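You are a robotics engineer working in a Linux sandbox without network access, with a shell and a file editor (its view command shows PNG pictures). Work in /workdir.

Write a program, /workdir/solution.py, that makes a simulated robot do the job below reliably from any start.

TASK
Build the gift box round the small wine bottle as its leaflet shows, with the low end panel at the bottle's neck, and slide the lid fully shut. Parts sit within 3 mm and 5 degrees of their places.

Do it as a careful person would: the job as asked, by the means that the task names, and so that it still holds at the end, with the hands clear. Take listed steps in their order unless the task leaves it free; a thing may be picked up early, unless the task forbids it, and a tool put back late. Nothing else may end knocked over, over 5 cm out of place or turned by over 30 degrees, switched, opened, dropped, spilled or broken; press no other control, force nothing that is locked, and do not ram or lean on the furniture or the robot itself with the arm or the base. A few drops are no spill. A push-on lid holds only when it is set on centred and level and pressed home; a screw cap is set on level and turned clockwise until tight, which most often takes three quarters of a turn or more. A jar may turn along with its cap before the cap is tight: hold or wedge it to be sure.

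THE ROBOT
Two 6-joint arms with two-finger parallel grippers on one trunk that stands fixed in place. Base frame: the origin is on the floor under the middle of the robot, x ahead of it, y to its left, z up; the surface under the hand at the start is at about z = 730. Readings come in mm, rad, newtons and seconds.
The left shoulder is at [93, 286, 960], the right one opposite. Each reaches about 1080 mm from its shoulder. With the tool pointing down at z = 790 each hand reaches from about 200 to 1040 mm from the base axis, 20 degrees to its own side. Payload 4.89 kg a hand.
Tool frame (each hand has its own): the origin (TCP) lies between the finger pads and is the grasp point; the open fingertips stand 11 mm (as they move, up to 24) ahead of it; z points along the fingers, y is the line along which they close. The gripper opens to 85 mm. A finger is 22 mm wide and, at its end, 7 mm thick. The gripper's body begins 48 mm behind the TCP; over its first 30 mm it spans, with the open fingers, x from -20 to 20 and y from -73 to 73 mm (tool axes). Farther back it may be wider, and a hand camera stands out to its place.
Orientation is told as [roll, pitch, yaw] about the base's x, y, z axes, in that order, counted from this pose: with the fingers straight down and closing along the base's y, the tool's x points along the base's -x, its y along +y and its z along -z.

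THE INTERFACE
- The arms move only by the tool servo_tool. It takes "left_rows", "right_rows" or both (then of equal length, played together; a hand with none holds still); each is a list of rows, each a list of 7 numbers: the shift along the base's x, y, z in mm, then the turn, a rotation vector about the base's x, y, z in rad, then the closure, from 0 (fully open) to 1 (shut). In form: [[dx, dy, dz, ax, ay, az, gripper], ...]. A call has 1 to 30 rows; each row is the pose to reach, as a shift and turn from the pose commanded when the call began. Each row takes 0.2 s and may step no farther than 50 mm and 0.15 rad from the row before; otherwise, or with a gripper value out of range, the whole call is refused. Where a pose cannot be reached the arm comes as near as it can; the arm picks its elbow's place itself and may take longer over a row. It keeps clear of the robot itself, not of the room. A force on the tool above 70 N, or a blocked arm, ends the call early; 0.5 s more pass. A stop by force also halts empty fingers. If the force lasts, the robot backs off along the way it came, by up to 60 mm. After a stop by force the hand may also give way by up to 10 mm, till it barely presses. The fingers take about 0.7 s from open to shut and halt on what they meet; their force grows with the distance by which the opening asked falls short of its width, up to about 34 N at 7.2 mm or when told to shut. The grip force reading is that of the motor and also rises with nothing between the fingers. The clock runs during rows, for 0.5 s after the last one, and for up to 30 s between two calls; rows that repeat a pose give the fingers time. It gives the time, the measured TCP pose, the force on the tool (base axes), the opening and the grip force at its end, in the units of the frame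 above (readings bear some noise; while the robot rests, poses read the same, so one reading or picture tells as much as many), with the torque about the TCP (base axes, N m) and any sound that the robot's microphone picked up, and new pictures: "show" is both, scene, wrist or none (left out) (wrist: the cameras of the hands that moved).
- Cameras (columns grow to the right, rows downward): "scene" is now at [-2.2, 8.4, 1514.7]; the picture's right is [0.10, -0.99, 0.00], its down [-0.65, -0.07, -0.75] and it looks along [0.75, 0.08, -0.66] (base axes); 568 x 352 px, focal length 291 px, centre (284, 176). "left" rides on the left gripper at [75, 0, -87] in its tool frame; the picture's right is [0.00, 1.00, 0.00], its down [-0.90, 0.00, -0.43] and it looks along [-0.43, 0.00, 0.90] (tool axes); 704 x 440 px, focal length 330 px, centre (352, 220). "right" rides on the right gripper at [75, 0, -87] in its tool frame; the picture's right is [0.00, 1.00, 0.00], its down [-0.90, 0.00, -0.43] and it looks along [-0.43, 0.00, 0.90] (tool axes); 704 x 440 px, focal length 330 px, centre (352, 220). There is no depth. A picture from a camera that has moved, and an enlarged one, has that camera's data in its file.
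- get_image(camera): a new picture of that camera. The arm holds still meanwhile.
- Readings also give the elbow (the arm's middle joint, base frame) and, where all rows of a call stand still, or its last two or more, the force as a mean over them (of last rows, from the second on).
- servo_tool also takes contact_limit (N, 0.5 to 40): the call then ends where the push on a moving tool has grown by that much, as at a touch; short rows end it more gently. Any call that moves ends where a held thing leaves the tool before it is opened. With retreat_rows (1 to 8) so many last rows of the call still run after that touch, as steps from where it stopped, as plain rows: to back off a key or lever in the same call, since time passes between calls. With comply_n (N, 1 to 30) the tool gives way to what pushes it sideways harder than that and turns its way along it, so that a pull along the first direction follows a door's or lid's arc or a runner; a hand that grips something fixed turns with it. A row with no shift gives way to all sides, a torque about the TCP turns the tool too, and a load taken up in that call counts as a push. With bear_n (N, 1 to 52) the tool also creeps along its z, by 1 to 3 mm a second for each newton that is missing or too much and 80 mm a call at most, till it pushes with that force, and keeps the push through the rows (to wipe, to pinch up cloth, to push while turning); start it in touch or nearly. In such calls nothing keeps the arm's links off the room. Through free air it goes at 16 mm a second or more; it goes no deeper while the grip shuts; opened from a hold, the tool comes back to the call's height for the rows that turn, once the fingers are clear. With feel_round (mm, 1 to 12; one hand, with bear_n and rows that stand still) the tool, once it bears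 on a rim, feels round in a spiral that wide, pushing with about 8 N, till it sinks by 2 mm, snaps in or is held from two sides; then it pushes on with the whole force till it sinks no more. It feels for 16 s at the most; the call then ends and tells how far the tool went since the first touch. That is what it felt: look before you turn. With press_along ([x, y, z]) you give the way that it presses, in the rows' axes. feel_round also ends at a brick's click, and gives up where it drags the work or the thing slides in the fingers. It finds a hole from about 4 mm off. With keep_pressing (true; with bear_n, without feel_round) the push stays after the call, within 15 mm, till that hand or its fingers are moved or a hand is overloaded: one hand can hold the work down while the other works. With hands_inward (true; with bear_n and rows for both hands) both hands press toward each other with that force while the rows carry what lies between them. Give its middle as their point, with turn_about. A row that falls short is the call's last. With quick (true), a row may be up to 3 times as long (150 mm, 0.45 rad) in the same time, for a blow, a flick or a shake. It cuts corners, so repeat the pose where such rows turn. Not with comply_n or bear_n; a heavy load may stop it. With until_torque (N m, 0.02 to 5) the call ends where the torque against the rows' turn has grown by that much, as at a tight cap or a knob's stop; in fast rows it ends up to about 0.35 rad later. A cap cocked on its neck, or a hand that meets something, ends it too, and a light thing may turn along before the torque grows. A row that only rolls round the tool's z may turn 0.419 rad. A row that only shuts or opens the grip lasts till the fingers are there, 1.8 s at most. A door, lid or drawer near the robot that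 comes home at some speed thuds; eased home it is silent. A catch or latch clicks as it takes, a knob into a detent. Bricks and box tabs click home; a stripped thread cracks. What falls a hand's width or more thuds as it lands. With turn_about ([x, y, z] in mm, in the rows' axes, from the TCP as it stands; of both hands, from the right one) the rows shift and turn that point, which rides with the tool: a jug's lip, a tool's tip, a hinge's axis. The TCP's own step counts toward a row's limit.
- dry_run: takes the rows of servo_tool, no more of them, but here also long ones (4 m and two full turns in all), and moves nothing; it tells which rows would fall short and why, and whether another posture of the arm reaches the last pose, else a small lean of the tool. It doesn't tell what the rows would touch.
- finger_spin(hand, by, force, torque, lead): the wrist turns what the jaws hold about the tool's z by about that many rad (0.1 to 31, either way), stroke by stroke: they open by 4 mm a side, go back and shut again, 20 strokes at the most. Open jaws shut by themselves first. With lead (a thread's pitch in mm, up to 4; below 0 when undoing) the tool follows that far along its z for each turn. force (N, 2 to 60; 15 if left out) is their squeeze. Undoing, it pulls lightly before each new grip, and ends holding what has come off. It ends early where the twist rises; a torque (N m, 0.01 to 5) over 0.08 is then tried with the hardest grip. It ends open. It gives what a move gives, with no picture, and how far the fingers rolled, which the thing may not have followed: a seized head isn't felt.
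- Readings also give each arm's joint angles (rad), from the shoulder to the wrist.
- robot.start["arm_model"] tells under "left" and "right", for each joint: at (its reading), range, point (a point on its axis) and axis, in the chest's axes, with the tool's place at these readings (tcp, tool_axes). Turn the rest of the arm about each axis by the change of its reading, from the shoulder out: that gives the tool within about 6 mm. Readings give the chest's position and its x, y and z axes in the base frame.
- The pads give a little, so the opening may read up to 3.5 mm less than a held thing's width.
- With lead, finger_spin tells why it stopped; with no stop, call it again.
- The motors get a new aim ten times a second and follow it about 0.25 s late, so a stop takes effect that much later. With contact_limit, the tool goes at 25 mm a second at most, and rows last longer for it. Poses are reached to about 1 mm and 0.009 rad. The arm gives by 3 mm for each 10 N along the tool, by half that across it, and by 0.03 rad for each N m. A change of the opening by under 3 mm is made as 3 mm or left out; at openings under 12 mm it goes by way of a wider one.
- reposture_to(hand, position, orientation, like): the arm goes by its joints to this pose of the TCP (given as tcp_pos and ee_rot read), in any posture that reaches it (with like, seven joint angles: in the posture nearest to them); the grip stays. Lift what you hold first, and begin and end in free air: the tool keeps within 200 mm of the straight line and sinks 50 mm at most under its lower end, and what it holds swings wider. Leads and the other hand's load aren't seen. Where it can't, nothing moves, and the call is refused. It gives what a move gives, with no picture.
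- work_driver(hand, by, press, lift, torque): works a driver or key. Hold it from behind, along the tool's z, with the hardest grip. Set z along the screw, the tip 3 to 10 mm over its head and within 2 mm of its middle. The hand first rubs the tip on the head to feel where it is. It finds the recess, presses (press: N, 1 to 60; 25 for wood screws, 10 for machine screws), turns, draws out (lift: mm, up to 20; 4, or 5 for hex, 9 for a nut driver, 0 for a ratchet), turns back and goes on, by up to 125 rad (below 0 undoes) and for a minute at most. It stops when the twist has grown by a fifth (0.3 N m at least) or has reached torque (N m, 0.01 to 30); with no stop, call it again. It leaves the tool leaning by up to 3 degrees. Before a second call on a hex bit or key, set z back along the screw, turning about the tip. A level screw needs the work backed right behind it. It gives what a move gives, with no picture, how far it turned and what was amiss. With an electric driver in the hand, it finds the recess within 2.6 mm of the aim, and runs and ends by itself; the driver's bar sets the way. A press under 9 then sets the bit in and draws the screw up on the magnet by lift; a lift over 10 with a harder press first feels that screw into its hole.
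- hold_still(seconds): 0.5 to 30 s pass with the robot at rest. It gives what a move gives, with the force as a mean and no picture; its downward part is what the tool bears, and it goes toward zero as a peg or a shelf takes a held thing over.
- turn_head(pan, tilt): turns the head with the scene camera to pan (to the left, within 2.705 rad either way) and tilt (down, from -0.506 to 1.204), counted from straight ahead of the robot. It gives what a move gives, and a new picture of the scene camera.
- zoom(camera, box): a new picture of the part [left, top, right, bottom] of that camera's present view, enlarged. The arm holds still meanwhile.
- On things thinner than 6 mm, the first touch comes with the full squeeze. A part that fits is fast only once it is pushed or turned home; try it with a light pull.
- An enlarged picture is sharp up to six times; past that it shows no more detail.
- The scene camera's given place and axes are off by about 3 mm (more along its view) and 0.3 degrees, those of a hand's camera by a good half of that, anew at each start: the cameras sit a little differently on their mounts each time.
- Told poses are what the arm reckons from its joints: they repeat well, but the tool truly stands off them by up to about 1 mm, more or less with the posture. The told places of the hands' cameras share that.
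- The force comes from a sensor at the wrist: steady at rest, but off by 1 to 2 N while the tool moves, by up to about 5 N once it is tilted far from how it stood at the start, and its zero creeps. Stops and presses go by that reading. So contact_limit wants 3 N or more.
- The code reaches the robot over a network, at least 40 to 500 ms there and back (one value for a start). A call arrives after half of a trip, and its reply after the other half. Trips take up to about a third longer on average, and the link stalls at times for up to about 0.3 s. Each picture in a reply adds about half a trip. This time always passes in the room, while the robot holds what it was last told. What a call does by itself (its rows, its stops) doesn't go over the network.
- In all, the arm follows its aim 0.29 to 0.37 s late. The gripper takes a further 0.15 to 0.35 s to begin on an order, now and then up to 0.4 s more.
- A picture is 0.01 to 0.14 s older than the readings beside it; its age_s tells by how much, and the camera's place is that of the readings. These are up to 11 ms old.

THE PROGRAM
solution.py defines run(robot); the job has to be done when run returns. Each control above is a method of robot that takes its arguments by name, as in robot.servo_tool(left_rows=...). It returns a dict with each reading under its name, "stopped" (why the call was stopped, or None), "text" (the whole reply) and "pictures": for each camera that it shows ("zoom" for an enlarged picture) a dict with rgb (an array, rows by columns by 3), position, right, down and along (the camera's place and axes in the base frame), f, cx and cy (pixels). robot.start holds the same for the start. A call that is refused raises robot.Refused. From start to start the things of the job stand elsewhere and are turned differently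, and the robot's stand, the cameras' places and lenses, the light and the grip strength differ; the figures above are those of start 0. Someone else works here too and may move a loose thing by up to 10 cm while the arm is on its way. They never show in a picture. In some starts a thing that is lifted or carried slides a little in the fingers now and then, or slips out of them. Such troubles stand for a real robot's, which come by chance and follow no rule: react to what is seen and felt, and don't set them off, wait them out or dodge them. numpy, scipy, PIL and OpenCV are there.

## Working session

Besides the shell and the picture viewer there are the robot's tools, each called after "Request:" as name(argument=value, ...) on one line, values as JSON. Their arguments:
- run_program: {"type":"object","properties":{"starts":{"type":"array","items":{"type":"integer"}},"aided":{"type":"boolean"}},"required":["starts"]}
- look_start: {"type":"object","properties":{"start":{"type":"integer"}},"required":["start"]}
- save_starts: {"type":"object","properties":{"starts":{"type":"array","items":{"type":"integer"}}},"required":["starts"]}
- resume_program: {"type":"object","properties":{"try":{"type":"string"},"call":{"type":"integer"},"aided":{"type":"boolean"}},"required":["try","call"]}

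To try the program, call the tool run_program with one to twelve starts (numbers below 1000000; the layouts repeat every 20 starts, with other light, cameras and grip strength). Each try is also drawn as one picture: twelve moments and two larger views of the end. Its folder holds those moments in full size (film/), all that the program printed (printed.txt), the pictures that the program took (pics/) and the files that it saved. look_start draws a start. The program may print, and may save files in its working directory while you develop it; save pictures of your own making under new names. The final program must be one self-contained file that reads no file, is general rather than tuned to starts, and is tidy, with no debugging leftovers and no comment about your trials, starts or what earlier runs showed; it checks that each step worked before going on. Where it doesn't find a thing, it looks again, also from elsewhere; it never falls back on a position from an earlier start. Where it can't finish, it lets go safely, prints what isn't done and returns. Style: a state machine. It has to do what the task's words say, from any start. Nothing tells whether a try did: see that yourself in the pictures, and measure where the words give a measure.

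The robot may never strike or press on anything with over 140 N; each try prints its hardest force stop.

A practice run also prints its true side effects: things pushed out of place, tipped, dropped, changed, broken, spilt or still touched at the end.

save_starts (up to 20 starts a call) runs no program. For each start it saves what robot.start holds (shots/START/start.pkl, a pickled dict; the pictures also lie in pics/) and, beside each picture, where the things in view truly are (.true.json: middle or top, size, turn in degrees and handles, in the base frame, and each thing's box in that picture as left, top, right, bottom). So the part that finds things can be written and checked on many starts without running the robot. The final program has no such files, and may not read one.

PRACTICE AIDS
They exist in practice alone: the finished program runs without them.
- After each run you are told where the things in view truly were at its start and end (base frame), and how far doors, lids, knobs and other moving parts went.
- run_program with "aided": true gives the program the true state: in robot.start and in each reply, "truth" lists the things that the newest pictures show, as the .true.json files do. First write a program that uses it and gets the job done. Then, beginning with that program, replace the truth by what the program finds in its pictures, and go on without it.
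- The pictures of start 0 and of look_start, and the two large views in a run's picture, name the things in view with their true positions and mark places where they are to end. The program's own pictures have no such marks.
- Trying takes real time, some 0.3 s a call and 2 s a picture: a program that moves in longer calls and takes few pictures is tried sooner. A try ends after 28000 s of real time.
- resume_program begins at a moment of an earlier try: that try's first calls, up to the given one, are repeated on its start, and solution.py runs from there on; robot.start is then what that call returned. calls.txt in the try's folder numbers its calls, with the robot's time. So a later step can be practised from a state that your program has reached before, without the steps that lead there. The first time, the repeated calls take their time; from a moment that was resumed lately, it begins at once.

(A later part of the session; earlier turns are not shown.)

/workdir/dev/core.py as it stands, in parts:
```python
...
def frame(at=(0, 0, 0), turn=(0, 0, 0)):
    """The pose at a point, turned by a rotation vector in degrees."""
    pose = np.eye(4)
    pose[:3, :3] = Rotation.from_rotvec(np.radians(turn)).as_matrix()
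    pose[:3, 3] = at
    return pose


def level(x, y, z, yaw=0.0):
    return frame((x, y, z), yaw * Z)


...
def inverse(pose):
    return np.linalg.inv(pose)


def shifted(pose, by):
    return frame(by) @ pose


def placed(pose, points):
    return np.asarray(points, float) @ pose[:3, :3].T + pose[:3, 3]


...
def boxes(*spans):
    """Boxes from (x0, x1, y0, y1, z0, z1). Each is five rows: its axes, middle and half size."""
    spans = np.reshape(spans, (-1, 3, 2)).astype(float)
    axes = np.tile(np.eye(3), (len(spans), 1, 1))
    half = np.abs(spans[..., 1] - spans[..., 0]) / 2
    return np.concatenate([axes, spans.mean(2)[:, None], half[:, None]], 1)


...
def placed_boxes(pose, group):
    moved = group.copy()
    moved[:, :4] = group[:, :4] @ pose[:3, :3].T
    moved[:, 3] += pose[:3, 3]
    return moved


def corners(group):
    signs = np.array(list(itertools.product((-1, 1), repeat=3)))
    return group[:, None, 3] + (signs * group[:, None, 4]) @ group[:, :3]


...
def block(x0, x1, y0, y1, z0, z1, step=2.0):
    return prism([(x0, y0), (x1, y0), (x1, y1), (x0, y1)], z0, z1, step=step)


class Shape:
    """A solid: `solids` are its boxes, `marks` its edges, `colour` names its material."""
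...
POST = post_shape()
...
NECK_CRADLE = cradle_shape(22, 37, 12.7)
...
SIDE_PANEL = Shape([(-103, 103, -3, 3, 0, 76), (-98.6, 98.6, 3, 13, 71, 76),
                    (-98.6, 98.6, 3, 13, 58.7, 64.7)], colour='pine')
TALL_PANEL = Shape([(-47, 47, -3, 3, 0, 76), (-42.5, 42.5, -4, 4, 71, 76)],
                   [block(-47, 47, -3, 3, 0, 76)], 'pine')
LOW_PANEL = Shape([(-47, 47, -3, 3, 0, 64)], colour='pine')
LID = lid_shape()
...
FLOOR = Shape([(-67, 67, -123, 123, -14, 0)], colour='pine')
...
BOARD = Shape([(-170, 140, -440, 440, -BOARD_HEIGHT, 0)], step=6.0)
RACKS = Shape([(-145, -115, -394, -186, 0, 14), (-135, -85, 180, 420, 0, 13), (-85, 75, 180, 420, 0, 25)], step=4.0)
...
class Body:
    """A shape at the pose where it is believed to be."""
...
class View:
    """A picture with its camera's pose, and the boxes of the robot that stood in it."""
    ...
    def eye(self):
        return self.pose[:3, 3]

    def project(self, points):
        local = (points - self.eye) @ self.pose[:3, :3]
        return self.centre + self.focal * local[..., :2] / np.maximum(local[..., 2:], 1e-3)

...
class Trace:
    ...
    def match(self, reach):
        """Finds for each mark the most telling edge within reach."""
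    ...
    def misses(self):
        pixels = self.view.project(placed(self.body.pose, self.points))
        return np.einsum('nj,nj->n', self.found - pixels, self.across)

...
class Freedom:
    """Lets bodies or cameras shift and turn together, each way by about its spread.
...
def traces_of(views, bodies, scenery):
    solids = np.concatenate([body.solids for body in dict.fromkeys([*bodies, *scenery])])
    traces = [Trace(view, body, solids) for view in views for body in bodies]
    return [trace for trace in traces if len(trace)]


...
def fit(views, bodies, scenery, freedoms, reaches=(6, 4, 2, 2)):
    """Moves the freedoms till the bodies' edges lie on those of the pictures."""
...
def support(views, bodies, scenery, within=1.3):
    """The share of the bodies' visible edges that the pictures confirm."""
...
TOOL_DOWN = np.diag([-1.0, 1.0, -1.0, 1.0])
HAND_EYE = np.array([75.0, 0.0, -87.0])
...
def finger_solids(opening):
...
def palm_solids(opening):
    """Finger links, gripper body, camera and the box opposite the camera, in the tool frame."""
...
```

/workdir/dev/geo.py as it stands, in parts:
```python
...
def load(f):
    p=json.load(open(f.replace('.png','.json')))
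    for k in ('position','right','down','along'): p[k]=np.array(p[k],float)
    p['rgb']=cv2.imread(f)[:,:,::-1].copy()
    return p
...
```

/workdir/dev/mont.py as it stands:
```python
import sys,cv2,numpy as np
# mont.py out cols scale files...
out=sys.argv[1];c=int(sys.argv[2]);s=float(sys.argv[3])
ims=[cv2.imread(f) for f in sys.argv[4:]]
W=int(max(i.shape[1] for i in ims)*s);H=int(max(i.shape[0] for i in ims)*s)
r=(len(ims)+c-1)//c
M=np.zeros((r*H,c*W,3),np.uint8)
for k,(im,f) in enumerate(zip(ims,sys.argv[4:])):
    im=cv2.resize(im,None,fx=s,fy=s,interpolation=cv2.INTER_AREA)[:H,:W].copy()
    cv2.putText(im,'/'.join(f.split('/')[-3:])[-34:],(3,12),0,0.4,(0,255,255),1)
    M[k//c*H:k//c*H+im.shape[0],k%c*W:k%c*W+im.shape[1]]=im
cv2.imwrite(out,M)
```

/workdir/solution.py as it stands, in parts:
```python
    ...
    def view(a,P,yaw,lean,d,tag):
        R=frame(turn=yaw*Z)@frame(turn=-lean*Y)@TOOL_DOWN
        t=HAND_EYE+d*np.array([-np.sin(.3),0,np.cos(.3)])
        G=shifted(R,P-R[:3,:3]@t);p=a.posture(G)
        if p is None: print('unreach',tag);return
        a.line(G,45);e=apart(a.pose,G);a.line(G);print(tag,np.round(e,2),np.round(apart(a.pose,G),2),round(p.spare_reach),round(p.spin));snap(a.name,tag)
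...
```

View /workdir/pics/m1.png

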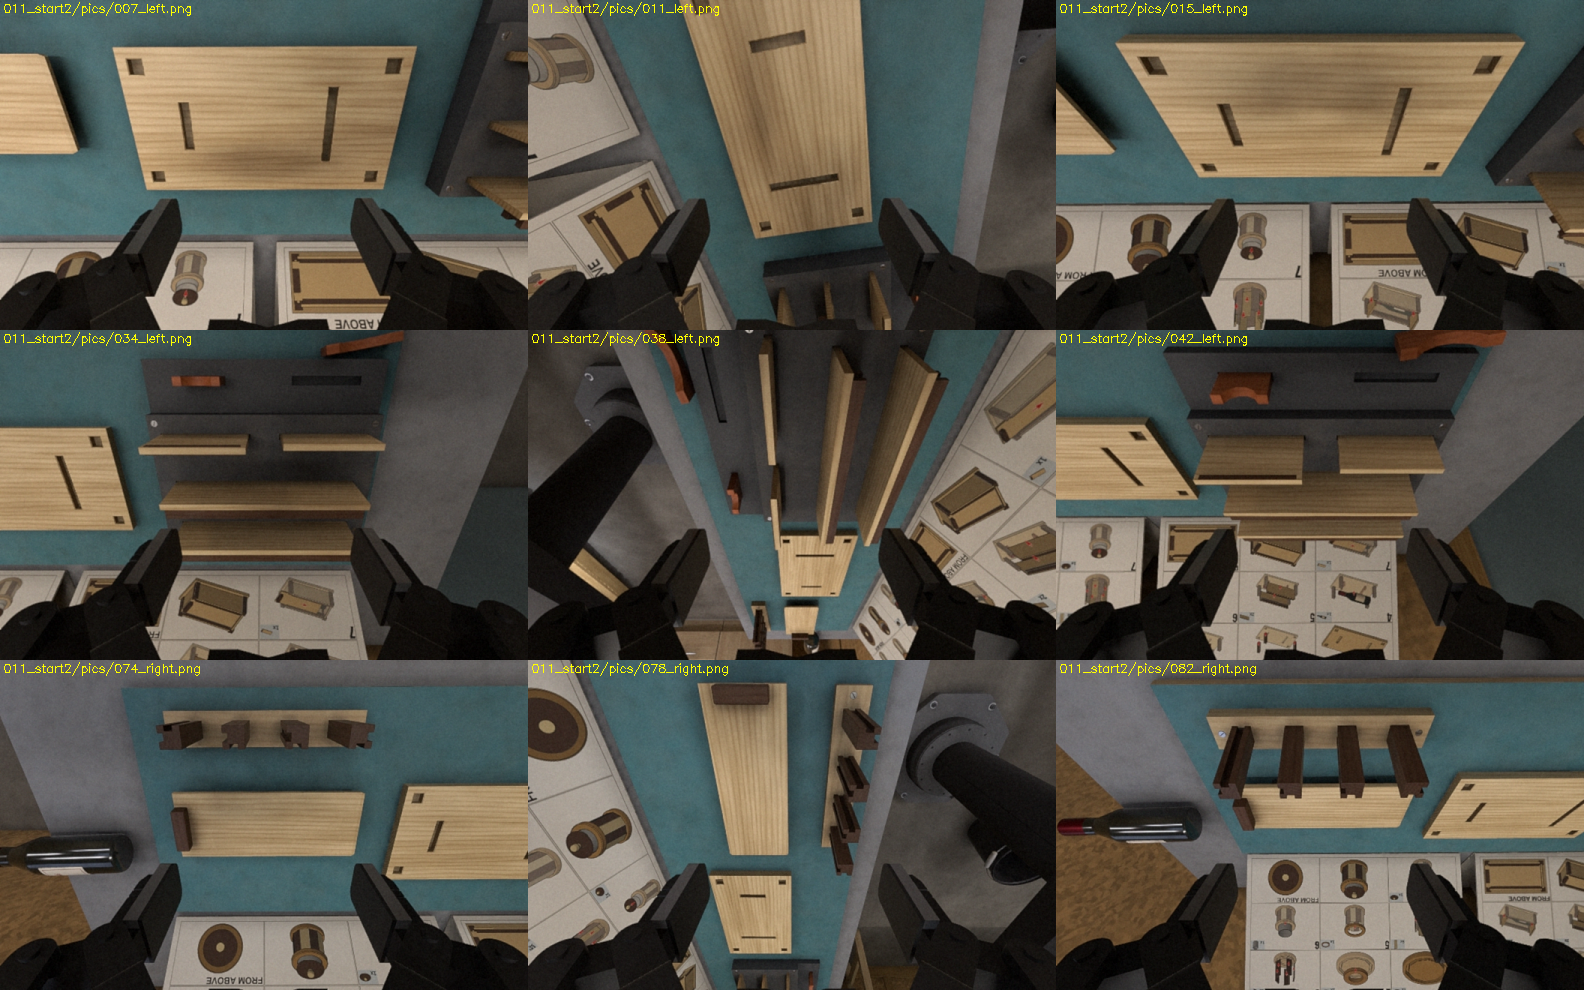

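```bash
cd /workdir; cat > dev/t_cal.py <<'E'
import sys,pickle,time; sys.path.insert(0,'/workdir/dev')
from core import *
np.set_printoptions(precision=2,suppress=True,linewidth=160)
for run in ('011_start2','011_start15'):
    O,data=pickle.load(open(f'/workdir/runs/{run}/data.pkl','rb'))
    for n,tag,p,pose,r in data[1:14]:
        v=View(p,np.eye(4),boxes((0,0,0,0,0,0)))
        rel=inverse(pose)@v.told
        print(n,tag,rel[:3,3],np.degrees(Rotation.from_matrix(rel[:3,:3]).as_euler('xyz')))
E
python dev/t_cal.py; head -30 runs/011_start2/calls.txt | cut -c1-250
```

```text
left floor [ 74.9  -0.4 -87. ] [-25.56  -0.03  89.95]
left floor [ 75.63  -1.22 -86.8 ] [-25.51   0.02  89.92]
left floor [ 74.61  -0.79 -86.84] [-25.54   0.    89.86]
left floor [ 74.25   0.38 -87.32] [-25.48   0.01  89.9 ]
left floor [ 74.7   -0.7  -87.12] [-25.56  -0.06  89.87]
left floor [ 74.99  -0.61 -87.25] [-25.51  -0.01  89.91]
left floor [ 74.32   0.05 -86.64] [-25.55   0.04  89.87]
left rack [ 74.53  -0.4  -87.35] [-25.51  -0.    89.97]
left rack [ 74.54   0.58 -86.93] [-25.44   0.01  89.97]
left rack [ 74.86  -0.21 -87.23] [-25.52  -0.04  89.94]
right floor [ 75.6   -0.83 -87.5 ] [-25.48  -0.04  89.92]
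right floor [ 76.12   0.31 -87.2 ] [-25.49  -0.06  89.96]
right floor [ 75.61  -0.9  -87.41] [-25.52   0.03  89.9 ]
left floor [ 74.2  -0.5 -87.3] [-25.38   0.05  90.02]
left floor [ 75.44  -0.86 -86.6 ] [-25.54   0.14  90.02]
left floor [ 74.48  -0.53 -86.68] [-25.39   0.02  90.08]
left floor [ 74.45   0.56 -87.15] [-25.44  -0.16  89.98]
left floor [ 74.35  -0.6  -87.32] [-25.34   0.02  90.  ]
left floor [ 74.69  -0.6  -87.2 ] [-25.42   0.07  90.01]
left floor [ 74.32  -0.03 -86.96] [-25.34  -0.02  89.98]
left rack [ 74.16  -0.78 -87.28] [-25.36   0.03  89.98]
left rack [ 74.51   0.56 -87.02] [-25.39  -0.08  89.94]
left rack [ 74.73  -0.54 -86.79] [-25.42   0.    90.04]
right floor [ 75.88  -0.95 -87.35] [-25.44   0.04  90.05]
right floor [ 75.98   0.28 -87.6 ] [-25.58   0.14  89.98]
right floor [ 75.34  -0.81 -87.49] [-25.41   0.05  90.08]
1 2.1 s servo_tool
2 4.8 s servo_tool
3 5.1 s get_image
4 9.0 s servo_tool
5 10.4 s servo_tool
6 10.7 s get_image
7 14.4 s servo_tool
8 15.7 s servo_tool
9 16.0 s get_image
10 19.7 s servo_tool
11 21.1 s servo_tool
12 21.3 s get_image
13 25.1 s servo_tool
14 26.4 s servo_tool
15 26.7 s get_image
16 30.4 s servo_tool
17 31.8 s servo_tool
18 32.0 s get_image
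19 34.7 s servo_tool
20 36.1 s servo_tool
21 36.4 s get_image
22 40.1 s servo_tool
23 41.5 s servo_tool
24 41.7 s get_image
25 44.5 s servo_tool
26 45.8 s servo_tool
27 46.1 s get_image
28 50.2 s servo_tool
29 51.6 s servo_tool
30 51.9 s get_image
```

```bash
cd /workdir; cat > dev/dbg.py <<'E'
import cv2,numpy as np
from core import *
def overlay(view,bodies,scenery,scale=2,crop=None,gain=1.0):
    im=np.clip(view.image*gain,0,255).astype(np.uint8)[:,:,::-1]
    im=cv2.resize(im,None,fx=scale,fy=scale,interpolation=cv2.INTER_CUBIC)
    for t in traces_of([view],bodies,scenery):
        t.match(2);m=t.misses()
        for p,s,e in zip(t.pixels,t.strength,m):
            c=(0,255,0) if s>0 and abs(e)<1.3 else (0,0,255)
            q=((p+0.5)*scale-0.5).round().astype(int)
            cv2.circle(im,tuple(map(int,q)),1 if scale>=2 else 0,c,-1)
    if crop is not None:
        x0,y0,x1,y1=(np.array(crop)*scale).astype(int);im=im[max(y0,0):y1,max(x0,0):x1]
    return im
def around(view,bodies,pad=15):
    px=view.project(np.concatenate([corners(b.solids).reshape(-1,3) for b in bodies]))
    return [*np.clip(px.min(0)-pad,0,view.size),*np.clip(px.max(0)+pad,0,view.size)]
def sheet(ims,name,width=1500):
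    rows=[];row=[];w=0
    for im in ims:
        if im.size==0: continue
        if im.shape[1]>width: im=cv2.resize(im,None,fx=width/im.shape[1],fy=width/im.shape[1],interpolation=cv2.INTER_AREA)[:,:width]
        if w+im.shape[1]>width: rows.append(row);row=[];w=0
        row.append(im);w+=im.shape[1]+4
    rows.append(row)
    H=sum(max(i.shape[0] for i in r)+4 for r in rows)
    M=np.zeros((H,width,3),np.uint8);y=0
    for r in rows:
        x=0
        for i in r: M[y:y+i.shape[0],x:x+i.shape[1]]=i;x+=i.shape[1]+4
        y+=max(i.shape[0] for i in r)+4
    cv2.imwrite(name,M)
def hand_solids(pose,opening=85):
    return placed_boxes(pose,np.concatenate([finger_solids(opening),palm_solids(opening)]))
def vec(pose): return np.r_[pose[:3,3],Rotation.from_matrix(pose[:3,:3]).as_rotvec(degrees=True)]
E
cat > dev/t_cal.py <<'E'
import sys,pickle,time; sys.path.insert(0,'/workdir/dev')
from core import *
from dbg import *
np.set_printoptions(precision=2,suppress=True,linewidth=160)
for run in ('011_start2','011_start15'):
    O,data=pickle.load(open(f'/workdir/runs/{run}/data.pkl','rb'))
    for arm in ('left','right'):
      for pick in (range(7),[0,1,3],[0,1,2,3],[2,5,6]):
        D=[d for d in data if d[0]==arm and d[1]=='floor']
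        views=[View(D[k][2],np.eye(4),hand_solids(D[k][3])) for k in pick]
        floor=Body(FLOOR,level(*(O+[2,-2,0]),0.5))
        t=time.time()
        ff=Freedom([floor],[10,10,3,1,1,3]);fc=Freedom(views,[3,3,4,.4,.4,.4])
        fit(views,[floor],[],[ff,fc],(12,8,5,3,2,2,2))
        print(run,arm,len(views),vec(floor.pose)-np.r_[O,0,0,0],fc.value,round(support(views,[floor],[]),2),round(time.time()-t,2))
        if run=='011_start2' and arm=='left' and len(views)==7: sheet([overlay(v,[floor],[],1.5,around(v,[floor])) for v in views[:4]],'/workdir/pics/o1.png')
E
python dev/t_cal.py
```

```text
011_start2 left 7 [ 1.05 -0.62  0.4  -0.1  -0.13  0.21] [-1.05  2.03 -1.12  0.05 -0.02  0.03] 0.93 0.12
011_start2 left 3 [ 1.06 -0.61 -0.65 -0.07 -0.18  0.22] [-1.16  1.64  0.11  0.05  0.02  0.03] 1.0 0.05
011_start2 left 4 [ 1.12 -0.6   0.95 -0.09 -0.09  0.13] [-0.92  2.66 -1.37  0.11 -0.05  0.11] 0.91 0.06
011_start2 left 3 [ 0.67 -0.67 -0.14 -0.12 -0.29 -0.23] [-0.73  1.   -1.2  -0.05 -0.25  0.39] 0.89 0.06
011_start2 right 7 [-0.4  -0.87  0.2  -0.22  0.01  0.56] [-1.55  0.38 -1.11  0.29  0.13 -0.41] 0.95 0.11
011_start2 right 3 [-0.5  -1.02 -0.26 -0.17 -0.12  0.16] [-0.58 -0.36 -0.43  0.17 -0.14 -0.07] 1.0 0.04
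011_start2 right 4 [-0.38 -0.93  0.65 -0.19  0.05  0.61] [-1.44  0.75 -1.3   0.3   0.13 -0.46] 0.91 0.06
011_start2 right 3 [-0.28 -0.86  0.07 -0.25 -0.    0.42] [-1.83  0.49 -1.07  0.32  0.13 -0.3 ] 0.9 0.05
011_start15 left 7 [ 0.05 -0.31 -0.21 -0.03  0.04  0.12] [ 0.03  0.58 -2.28 -0.06 -0.04 -0.03] 0.93 0.12
011_start15 left 3 [-0.   -0.34 -0.92 -0.   -0.09  0.09] [ 0.13  0.03 -1.48 -0.1  -0.08 -0.02] 1.0 0.05
011_start15 left 4 [ 0.17 -0.33  0.13 -0.    0.15 -0.22] [ 0.33  1.51 -2.5   0.1  -0.18  0.27] 0.91 0.07
011_start15 left 3 [ 0.05  0.14  0.49  0.11 -0.02 -0.25] [ 0.35  1.51 -3.11  0.03 -0.09  0.38] 0.86 0.05
011_start15 right 7 [-1.6   0.1   0.14 -0.01  0.05  0.  ] [ 0.89  0.07 -1.19  0.12 -0.07 -0.11] 0.95 0.12
011_start15 right 3 [-1.65  0.08 -0.27  0.03  0.05 -0.03] [ 0.79  0.03 -0.49  0.15 -0.06 -0.06] 1.0 0.05
011_start15 right 4 [-1.52  0.04  0.87  0.05  0.23 -0.05] [ 0.81  1.41 -1.6   0.33 -0.07 -0.04] 0.92 0.06
011_start15 right 3 [-1.27  0.18  0.36  0.11  0.05 -0.03] [ 0.42  0.75 -1.36  0.19  0.04  0.01] 0.89 0.05
```

View /workdir/pics/o1.png

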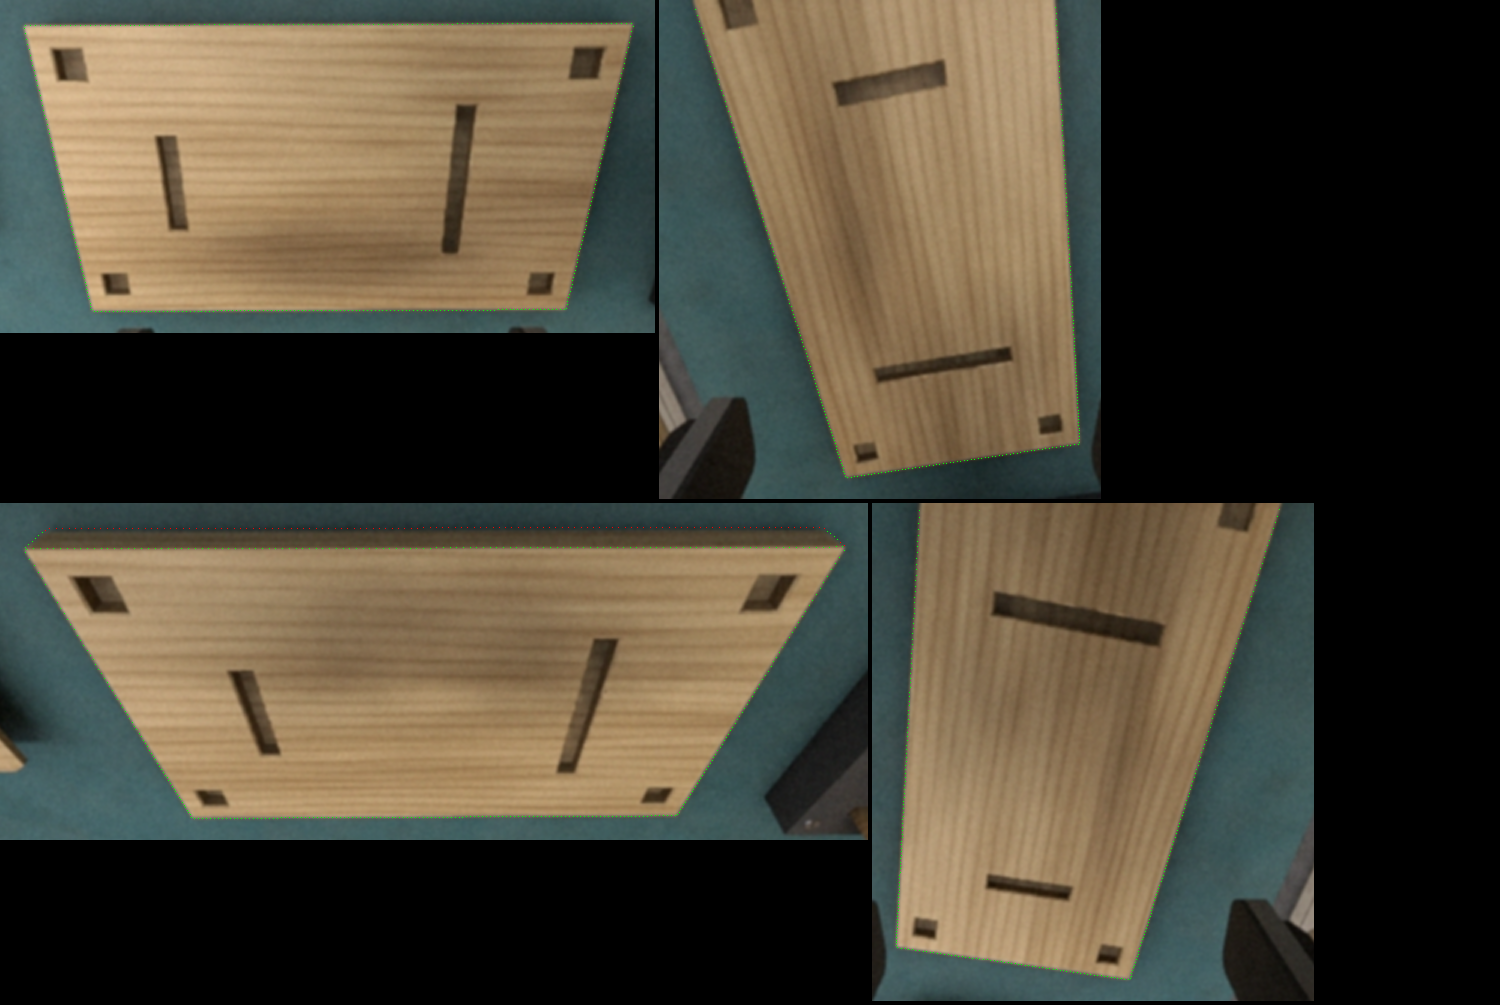

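```bash
cd /workdir; cat > dev/t2.py <<'E'
import sys,pickle,time; sys.path.insert(0,'/workdir/dev')
from core import *
from dbg import *
np.set_printoptions(precision=2,suppress=True,linewidth=160)
for s in range(0,20,2):
    st=pickle.load(open(f'/workdir/shots/{s}/start.pkl','rb'));out=[]
    for n in ('left','right'):
        turn = Rotation.from_euler('xyz', st[n + '_ee_rot']).as_rotvec(degrees=True)
        pose = frame(st[n + '_tcp_pos'], turn) @ TOOL_DOWN
        out+=list(st['pictures'][n]['position']-placed(pose,HAND_EYE))
    print(s,np.array(out))
for run in ('011_start2','011_start15'):
    O,data=pickle.load(open(f'/workdir/runs/{run}/data.pkl','rb'))
    for n,tag,p,pose,r in data[1:]:
        print(n,tag,p['position']-placed(pose,HAND_EYE),end=' | ' if n=='left' else '\n')
E
python dev/t2.py
```

```text
0 [-0.37 -0.5   0.05 -1.2   0.3   0.2 ]
2 [ 0.5  -0.5   0.   -0.4  -0.45  0.7 ]
4 [ 0.87  0.33  0.15  0.3  -1.    0.4 ]
6 [-0.43 -0.18  0.35 -0.6   0.58  0.8 ]
8 [ 0.5  -0.6   0.1  -0.7  -0.93  0.4 ]
10 [-0.8  -0.2   0.2  -0.    0.95  0.7 ]
12 [ 0.07 -0.85  0.35 -1.3  -0.5   0.3 ]
14 [ 0.3 -0.1  0.1 -0.5 -0.8  0.7]
16 [-0.4  -0.35  0.2  -0.8   0.5   0.2 ]
18 [-0.73 -0.32  0.15 -1.    0.92  0.2 ]
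left floor [ 0.1 -0.4  0. ] | left floor [ 1.08 -0.84 -0.2 ] | left floor [ 0.42 -0.79  0.01] | left floor [ 0.51 -0.67  0.33] | left floor [ 0.32 -0.7   0.04] | left floor [ 0.4  -0.46  0.25] | left floor [ 0.62 -0.46 -0.11] | left rack [ 0.47 -0.4   0.35] | left rack [ 0.58 -0.45  0.09] | left rack [ 0.01 -0.21  0.27] | right floor [-0.6  -0.82  0.5 ]
right floor [-0.51 -1.05  0.2 ]
right floor [-0.73 -0.89  0.12]
right floor [-0.54 -1.    0.5 ]
right floor [-0.38 -1.08  0.54]
right floor [-0.66 -0.93  0.35]
right floor [-0.76 -0.59  0.29]
right posts [-0.43 -0.58  0.45]
right posts [-0.41 -1.13  0.48]
right posts [-0.68 -0.61  0.27]
right bottle [-0.5  -1.15  0.61]
left floor [ 0.8 -0.5  0.3] | left floor [ 0.76 -0.58 -0.4 ] | left floor [ 0.61 -0.53 -0.07] | left floor [ 0.65 -0.45  0.15] | left floor [ 0.71 -0.6   0.14] | left floor [ 0.63 -0.26  0.2 ] | left floor [ 0.48 -0.44  0.19] | left rack [ 0.84 -0.78  0.28] | left rack [ 0.55 -0.46  0.19] | left rack [ 0.34 -0.54 -0.05] | right floor [-0.87 -0.95  0.35]
right floor [-0.45 -0.92  0.6 ]
right floor [-0.52 -0.81  0.3 ]
right floor [-0.73 -1.    0.25]
right floor [-0.49 -1.18  0.34]
right floor [-0.6  -1.01  0.35]
right floor [-0.54 -0.9   0.3 ]
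right posts [-0.63 -1.15  0.55]
right posts [-0.41 -1.05  0.41]
right posts [-1.17 -1.21  0.29]
right bottle [-0.89 -0.91  0.28]
```

```bash
cd /workdir; cat > dev/t3.py <<'E'
import sys,pickle,time; sys.path.insert(0,'/workdir/dev')
from core import *
from dbg import *
np.set_printoptions(precision=2,suppress=True,linewidth=160)
O,data=pickle.load(open(f'/workdir/runs/011_start2/data.pkl','rb'))
ims=[]
for arm in ('left','right'):
    D=[d for d in data if d[0]==arm and d[1]=='floor']
    views=[View(D[k][2],np.eye(4),hand_solids(D[k][3])) for k in (0,1,3,5)]
    floor=Body(FLOOR,level(*O))
    ff=Freedom([floor],[10,10,.1,.1,.1,3]);fc=Freedom(views,[3,3,4,.4,.4,.4])
    fit(views,[floor],[],[ff,fc],(12,8,5,3,2,2,2))
    mount=fc.motion;K=floor.pose
    pickle.dump((mount,K),open(f'/tmp/cal_{arm}.pkl','wb'))
    B=lambda s,*a:Body(s,K@level(*a))
    bodies=[floor,B(BOARD,0,0,-14),B(RACKS,0,0,-14),B(LID,-20,-286,2,-90),B(SIDE_PANEL,-4.5,300,-9,-90),B(SIDE_PANEL,50.5,300,-9,-90),B(TALL_PANEL,-60,236,-9,-90),B(LOW_PANEL,-60,364,-9,-90),B(NECK_CRADLE,-115,236,-9,-90)]
    bodies+=[B(POST,-130,y,0,a) for y,a in ((-215,0),(-265,-90),(-315,-90),(-365,180))]
    for d in [d for d in data if d[0]==arm and d[1] in('rack','posts')][::2]:
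        v=View(d[2],mount,hand_solids(d[3]))
        ims.append(overlay(v,bodies,[],2,(170,0,540,340),1.6))
sheet(ims,'/workdir/pics/o1.png')
E
python dev/t3.py
```

```text
(no output)
```

View /workdir/pics/o1.png

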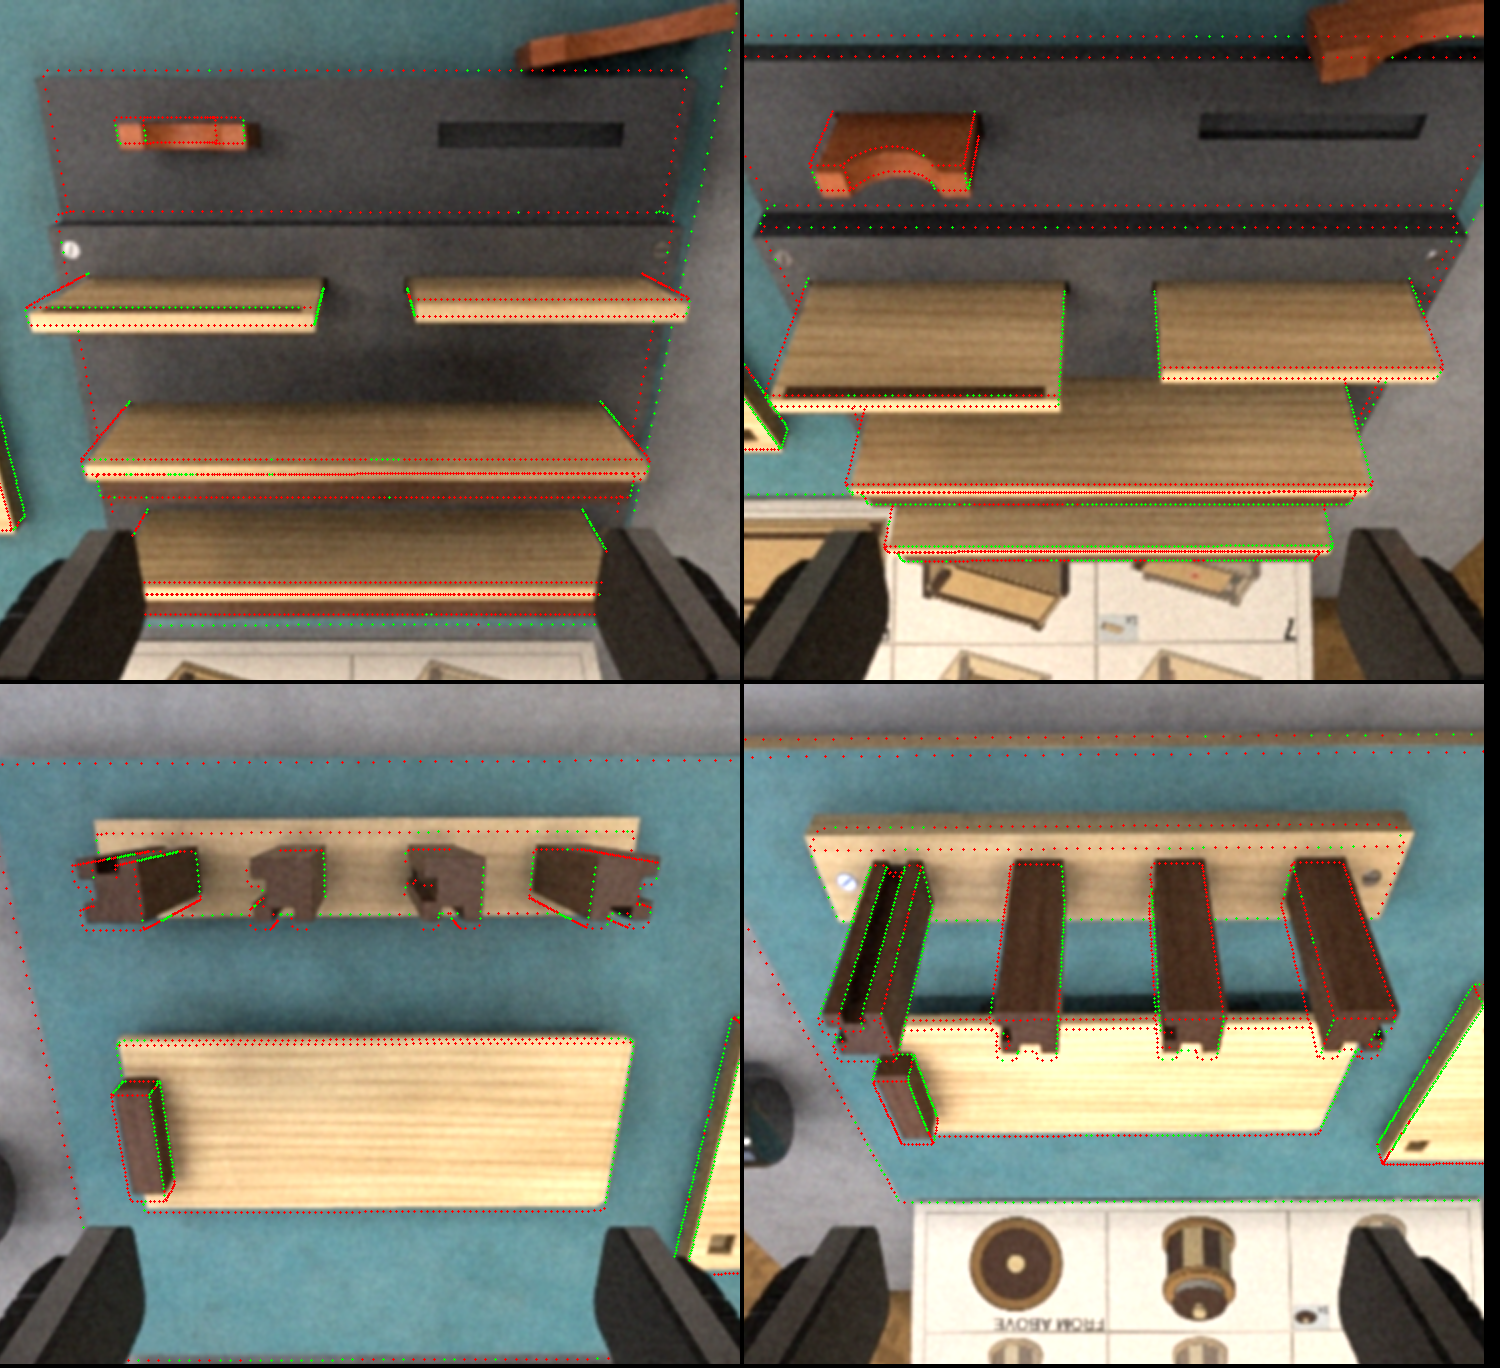

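```bash
cd /workdir; cat > dev/t3.py <<'E'
import sys,pickle,time; sys.path.insert(0,'/workdir/dev')
from core import *
from dbg import *
np.set_printoptions(precision=2,suppress=True,linewidth=160)
def rim(x,y,a,b): 
    m=block(x-a,x+a,y-b,y+b,-1,0)
    m=m[(np.abs(m[:,0,2])<1e-6)]
    m[:,2]=Z;m[:,3]=Z
    return m
holes=[rim(sx*52,sy*108,7.2,7.2) for sx in(-1,1) for sy in(-1,1)]+[rim(0,60,36.2,5.2),rim(0,-72,23.2,5.2)]
top=block(-67,67,-123,123,-14,0);top=top[top[:,0,2]>-1e-6]
F2=Shape([(-67, 67, -123, 123, -14, 0)],[top]+holes)
ims=[]
for run in ('011_start2','011_start15'):
  O,data=pickle.load(open(f'/workdir/runs/{run}/data.pkl','rb'))
  for arm in ('left','right'):
    D=[d for d in data if d[0]==arm]
    views=[View(d[2],np.eye(4),hand_solids(d[3])) for d in D]
    floor=Body(F2,level(*O));K=floor.pose
    B=lambda s,*a:Body(s,K@level(*a))
    fix=[B(BOARD,0,0,-14),B(RACKS,0,0,-14)]
    parts=[B(LID,-20,-286,2,-90),B(SIDE_PANEL,-4.5,300,-9,-90),B(SIDE_PANEL,50.5,300,-9,-90),B(TALL_PANEL,-60,236,-9,-90),B(LOW_PANEL,-60,364,-9,-90),B(NECK_CRADLE,-115,236,-9,-90)]
    parts+=[B(POST,-130,y,0,a) for y,a in ((-215,0),(-265,-90),(-315,-90),(-365,180))]
    ff=Freedom([floor],[10,10,3,.01,.01,3]);fc=Freedom(views,[3,3,4,.4,.4,.4])
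    fit(views,[floor],parts+fix,[ff,fc],(12,8,5,3,2,2,2))
    print(run,arm,vec(floor.pose)-np.r_[O,0,0,0],fc.value,round(support(views,[floor],parts+fix),2))
    off=floor.pose[:3,3]-O
    for b in parts+fix: b.pose=shifted(b.pose,off)
    for b in parts:
        near=[v for v in views if np.linalg.norm(v.eye-b.middle)<330]
        if sum(len(t) for t in traces_of(near,[b],parts+fix+[floor]))<60: continue
        f=Freedom([b],[3,3,3,1,1,1],level(*b.pose[:3,3]));fit(near,[b],parts+fix+[floor],[f],(4,3,2,2))
        print('   ',b.pose[:3,3]-O-off,f.value,round(support(near,[b],parts+fix+[floor]),2),len(near))
    pickle.dump((fc.motion,off),open(f'/tmp/cal_{run}_{arm}.pkl','wb'))
    if arm=='left' and run=='011_start2': ims+=[overlay(views[k],[floor],[],4,c,1.3) for k,c in ((2,(70,30,260,190)),(0,(370,40,560,230)))]
sheet(ims,'/workdir/pics/o1.png',1530)
E
python dev/t3.py
```

```text
011_start2 left [ 1.12 -0.59  0.14 -0.01 -0.01 -0.  ] [-1.1   1.79 -0.73  0.02 -0.04  0.26] 0.76
    [ -5.34 300.25  -9.08] [-0.84  0.25 -0.08  0.3   1.43  0.11] 0.98 5
    [ 49.76 299.81  -9.3 ] [-0.74 -0.19 -0.3   0.23  1.33  0.14] 0.98 4
    [-59.4  235.78  -9.03] [ 0.6  -0.22 -0.03 -0.26 -0.49 -0.07] 0.91 9
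    [-59.75 364.23  -8.93] [ 0.25  0.23  0.07  0.13 -0.3  -0.14] 0.96 4
    [-114.43  235.96   -9.56] [ 0.57 -0.04 -0.56 -0.48 -0.46 -0.51] 0.9 9
011_start2 right [-0.45 -1.17 -0.07  0.   -0.01  0.02] [-1.19 -0.5  -0.76  0.12 -0.05  0.11] 0.8
    [ -20.02 -286.24    2.2 ] [-0.02 -0.24  0.2  -0.23 -0.87 -0.06] 0.84 5
    [-129.22 -214.26   -0.63] [ 0.78  0.74 -0.63  0.37 -0.27  0.53] 0.82 8
    [-129.57 -264.68   -0.49] [ 0.43  0.32 -0.49  0.18 -0.16  1.62] 0.86 7
    [-129.39 -314.82   -0.51] [ 0.61  0.18 -0.51 -0.24 -0.26 -0.93] 0.88 4
    [-129.8  -364.67   -0.43] [ 0.2   0.33 -0.43 -0.07  0.12 -1.  ] 0.82 4
011_start15 left [ 0.04 -0.3  -0.33 -0.01  0.    0.07] [ 0.01  0.23 -2.1  -0.13 -0.04  0.02] 0.76
    [ -5.33 299.8   -9.68] [-0.83 -0.2  -0.68  0.11  1.71  0.15] 0.96 5
    [ 49.63 299.86  -9.29] [-0.87 -0.14 -0.29  0.18  1.38  0.22] 0.97 4
    [-59.62 234.72  -9.63] [ 0.38 -1.28 -0.63 -0.64 -0.25 -0.08] 0.82 9
    [-59.85 363.74  -9.55] [ 0.15 -0.26 -0.55 -0.01 -0.17 -0.01] 0.97 4
    [-114.55  235.77  -10.02] [ 0.45 -0.23 -1.02 -0.12 -0.2   0.06] 0.9 8
011_start15 right [-1.62  0.09  0.02  0.01  0.    0.01] [ 0.6  -0.03 -1.03  0.12  0.   -0.09] 0.79
    [ -19.77 -286.64    1.65] [ 0.23 -0.64 -0.35 -0.05 -0.99 -0.06] 0.88 6
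    [-129.04 -214.65   -0.56] [ 0.96  0.35 -0.56  0.45 -0.29  0.49] 0.85 9
    [-129.92 -265.41   -0.32] [ 0.08 -0.41 -0.32  0.1   0.23  1.88] 0.92 7
    [-129.21 -315.38   -0.55] [ 0.79 -0.38 -0.55 -0.26 -0.29 -0.99] 0.88 5
    [-129.54 -365.11   -0.35] [ 0.46 -0.11 -0.35 -0.02 -0.04  0.55] 0.84 4
```

View /workdir/pics/o1.png

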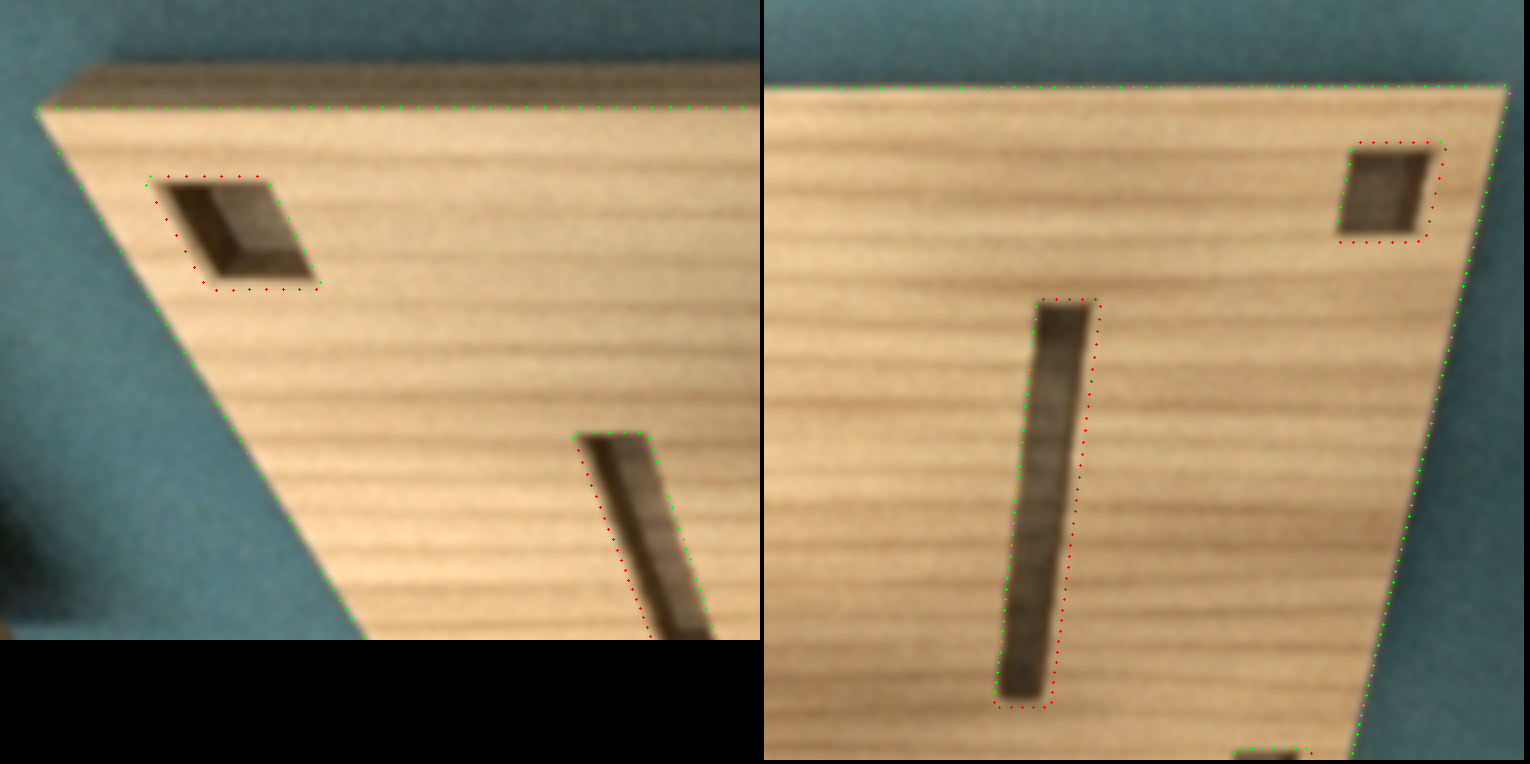

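```bash
cd /workdir; python dev/mont.py pics/m1.png 4 0.7 $(for s in 0 1 2 3 4 5 6 7 8 9 10 11 12 13 14 15 16 17 18 19; do ls shots/$s/pics/*scene.png; done); grep -E "foot cradle|wine bottle|gift box floor|^---" tab.txt | awk '/^---/{printf "\n%s ",$2;next}{$1=$1; sub(/^[a-z ]*/,""); split($0,a,"] "); printf "%s] %s | ", a[1], a[3]}' | sed 's/\.0//g' | cut -c1-170
```

```text
0 [952, 361, 756] 122 0 [742, 769 | [835, 120, 749] -90 0 [742, 756 | [927, -319, 840] -20 0 [742, 938 | 
1 [548, 511, 744] 97 0 [730, 757 | [735, 120, 749] -90 0 [742, 756 | [808, -300, 840] 78 0 [742, 938 | 
2 [538, 462, 756] -80 0 [742, 769 | [685, 70, 749] -90 0 [742, 756 | [711, -505, 756] -177 90 [726, 785 | 
3 [568, 161, 756] -30 0 [742, 769 | [735, 120, 749] -90 0 [742, 756 | [804, -204, 840] -6 0 [742, 938 | 
4 [629, 113, 756] -58 0 [742, 769 | [785, 20, 749] -90 0 [742, 756 | [860, -361, 840] 89 0 [742, 938 | 
5 [495, 433, 734] 78 90 [730, 738 | [685, 20, 749] -90 0 [742, 756 | [682, -549, 756] 0 90 [726, 786 | 
6 [622, 377, 734] 19 90 [730, 738 | [785, -80, 749] -90 0 [742, 756 | [877, -497, 840] -54 0 [742, 938 | 
7 [996, 333, 756] -104 0 [742, 769 | [993, -322, 840] -164 0 [742, 938 | 
8 [621, 230, 756] -111 0 [742, 769 | [785, 70, 749] -90 0 [742, 756 | [878, -346, 840] -146 0 [742, 938 | 
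9 [642, 177, 756] -40 0 [742, 769 | [785, 20, 749] -90 0 [742, 756 | [866, -411, 840] 67 0 [742, 938 | 
10 [736, 369, 756] 103 0 [742, 769 | [980, -318, 840] -179 0 [742, 938 | 
11 [570, 545, 734] 165 90 [730, 738 | [685, 70, 749] -90 0 [742, 756 | [770, -367, 840] -90 0 [742, 938 | 
12 [687, 450, 756] -80 0 [742, 769 | [835, 70, 749] -90 0 [742, 756 | [941, -294, 840] 45 0 [742, 938 | 
13 [532, 102, 756] 36 0 [742, 769 | [685, -30, 749] -90 0 [742, 756 | [776, -595, 756] 179 90 [719, 792 | 
14 [597, 222, 744] 84 0 [730, 757 | [785, -80, 749] -90 0 [742, 756 | [880, -420, 840] -5 0 [742, 938 | 
15 [793, 262, 756] -73 0 [742, 769 | [685, -30, 749] -90 0 [742, 756 | [754, -378, 840] 95 0 [742, 938 | 
16 [840, 68, 756] 86 0 [742, 769 | [735, -80, 749] -90 0 [742, 756 | [835, -459, 840] -132 0 [742, 938 | 
17 [658, 17, 756] -163 0 [742, 769 | [785, -30, 749] -90 0 [742, 756 | [852, -597, 756] -179 90 [721, 791 | 
18 [594, 94, 734] 80 90 [730, 738 | [785, -80, 749] -90 0 [742, 756 | [823, -657, 756] 180 90 [726, 785 | 
19 [582, 336, 734] 121 90 [730, 738 | [785, -30, 749] -90 0 [742, 756 | [805, -609, 756] 179 90 [719, 792 | 
```

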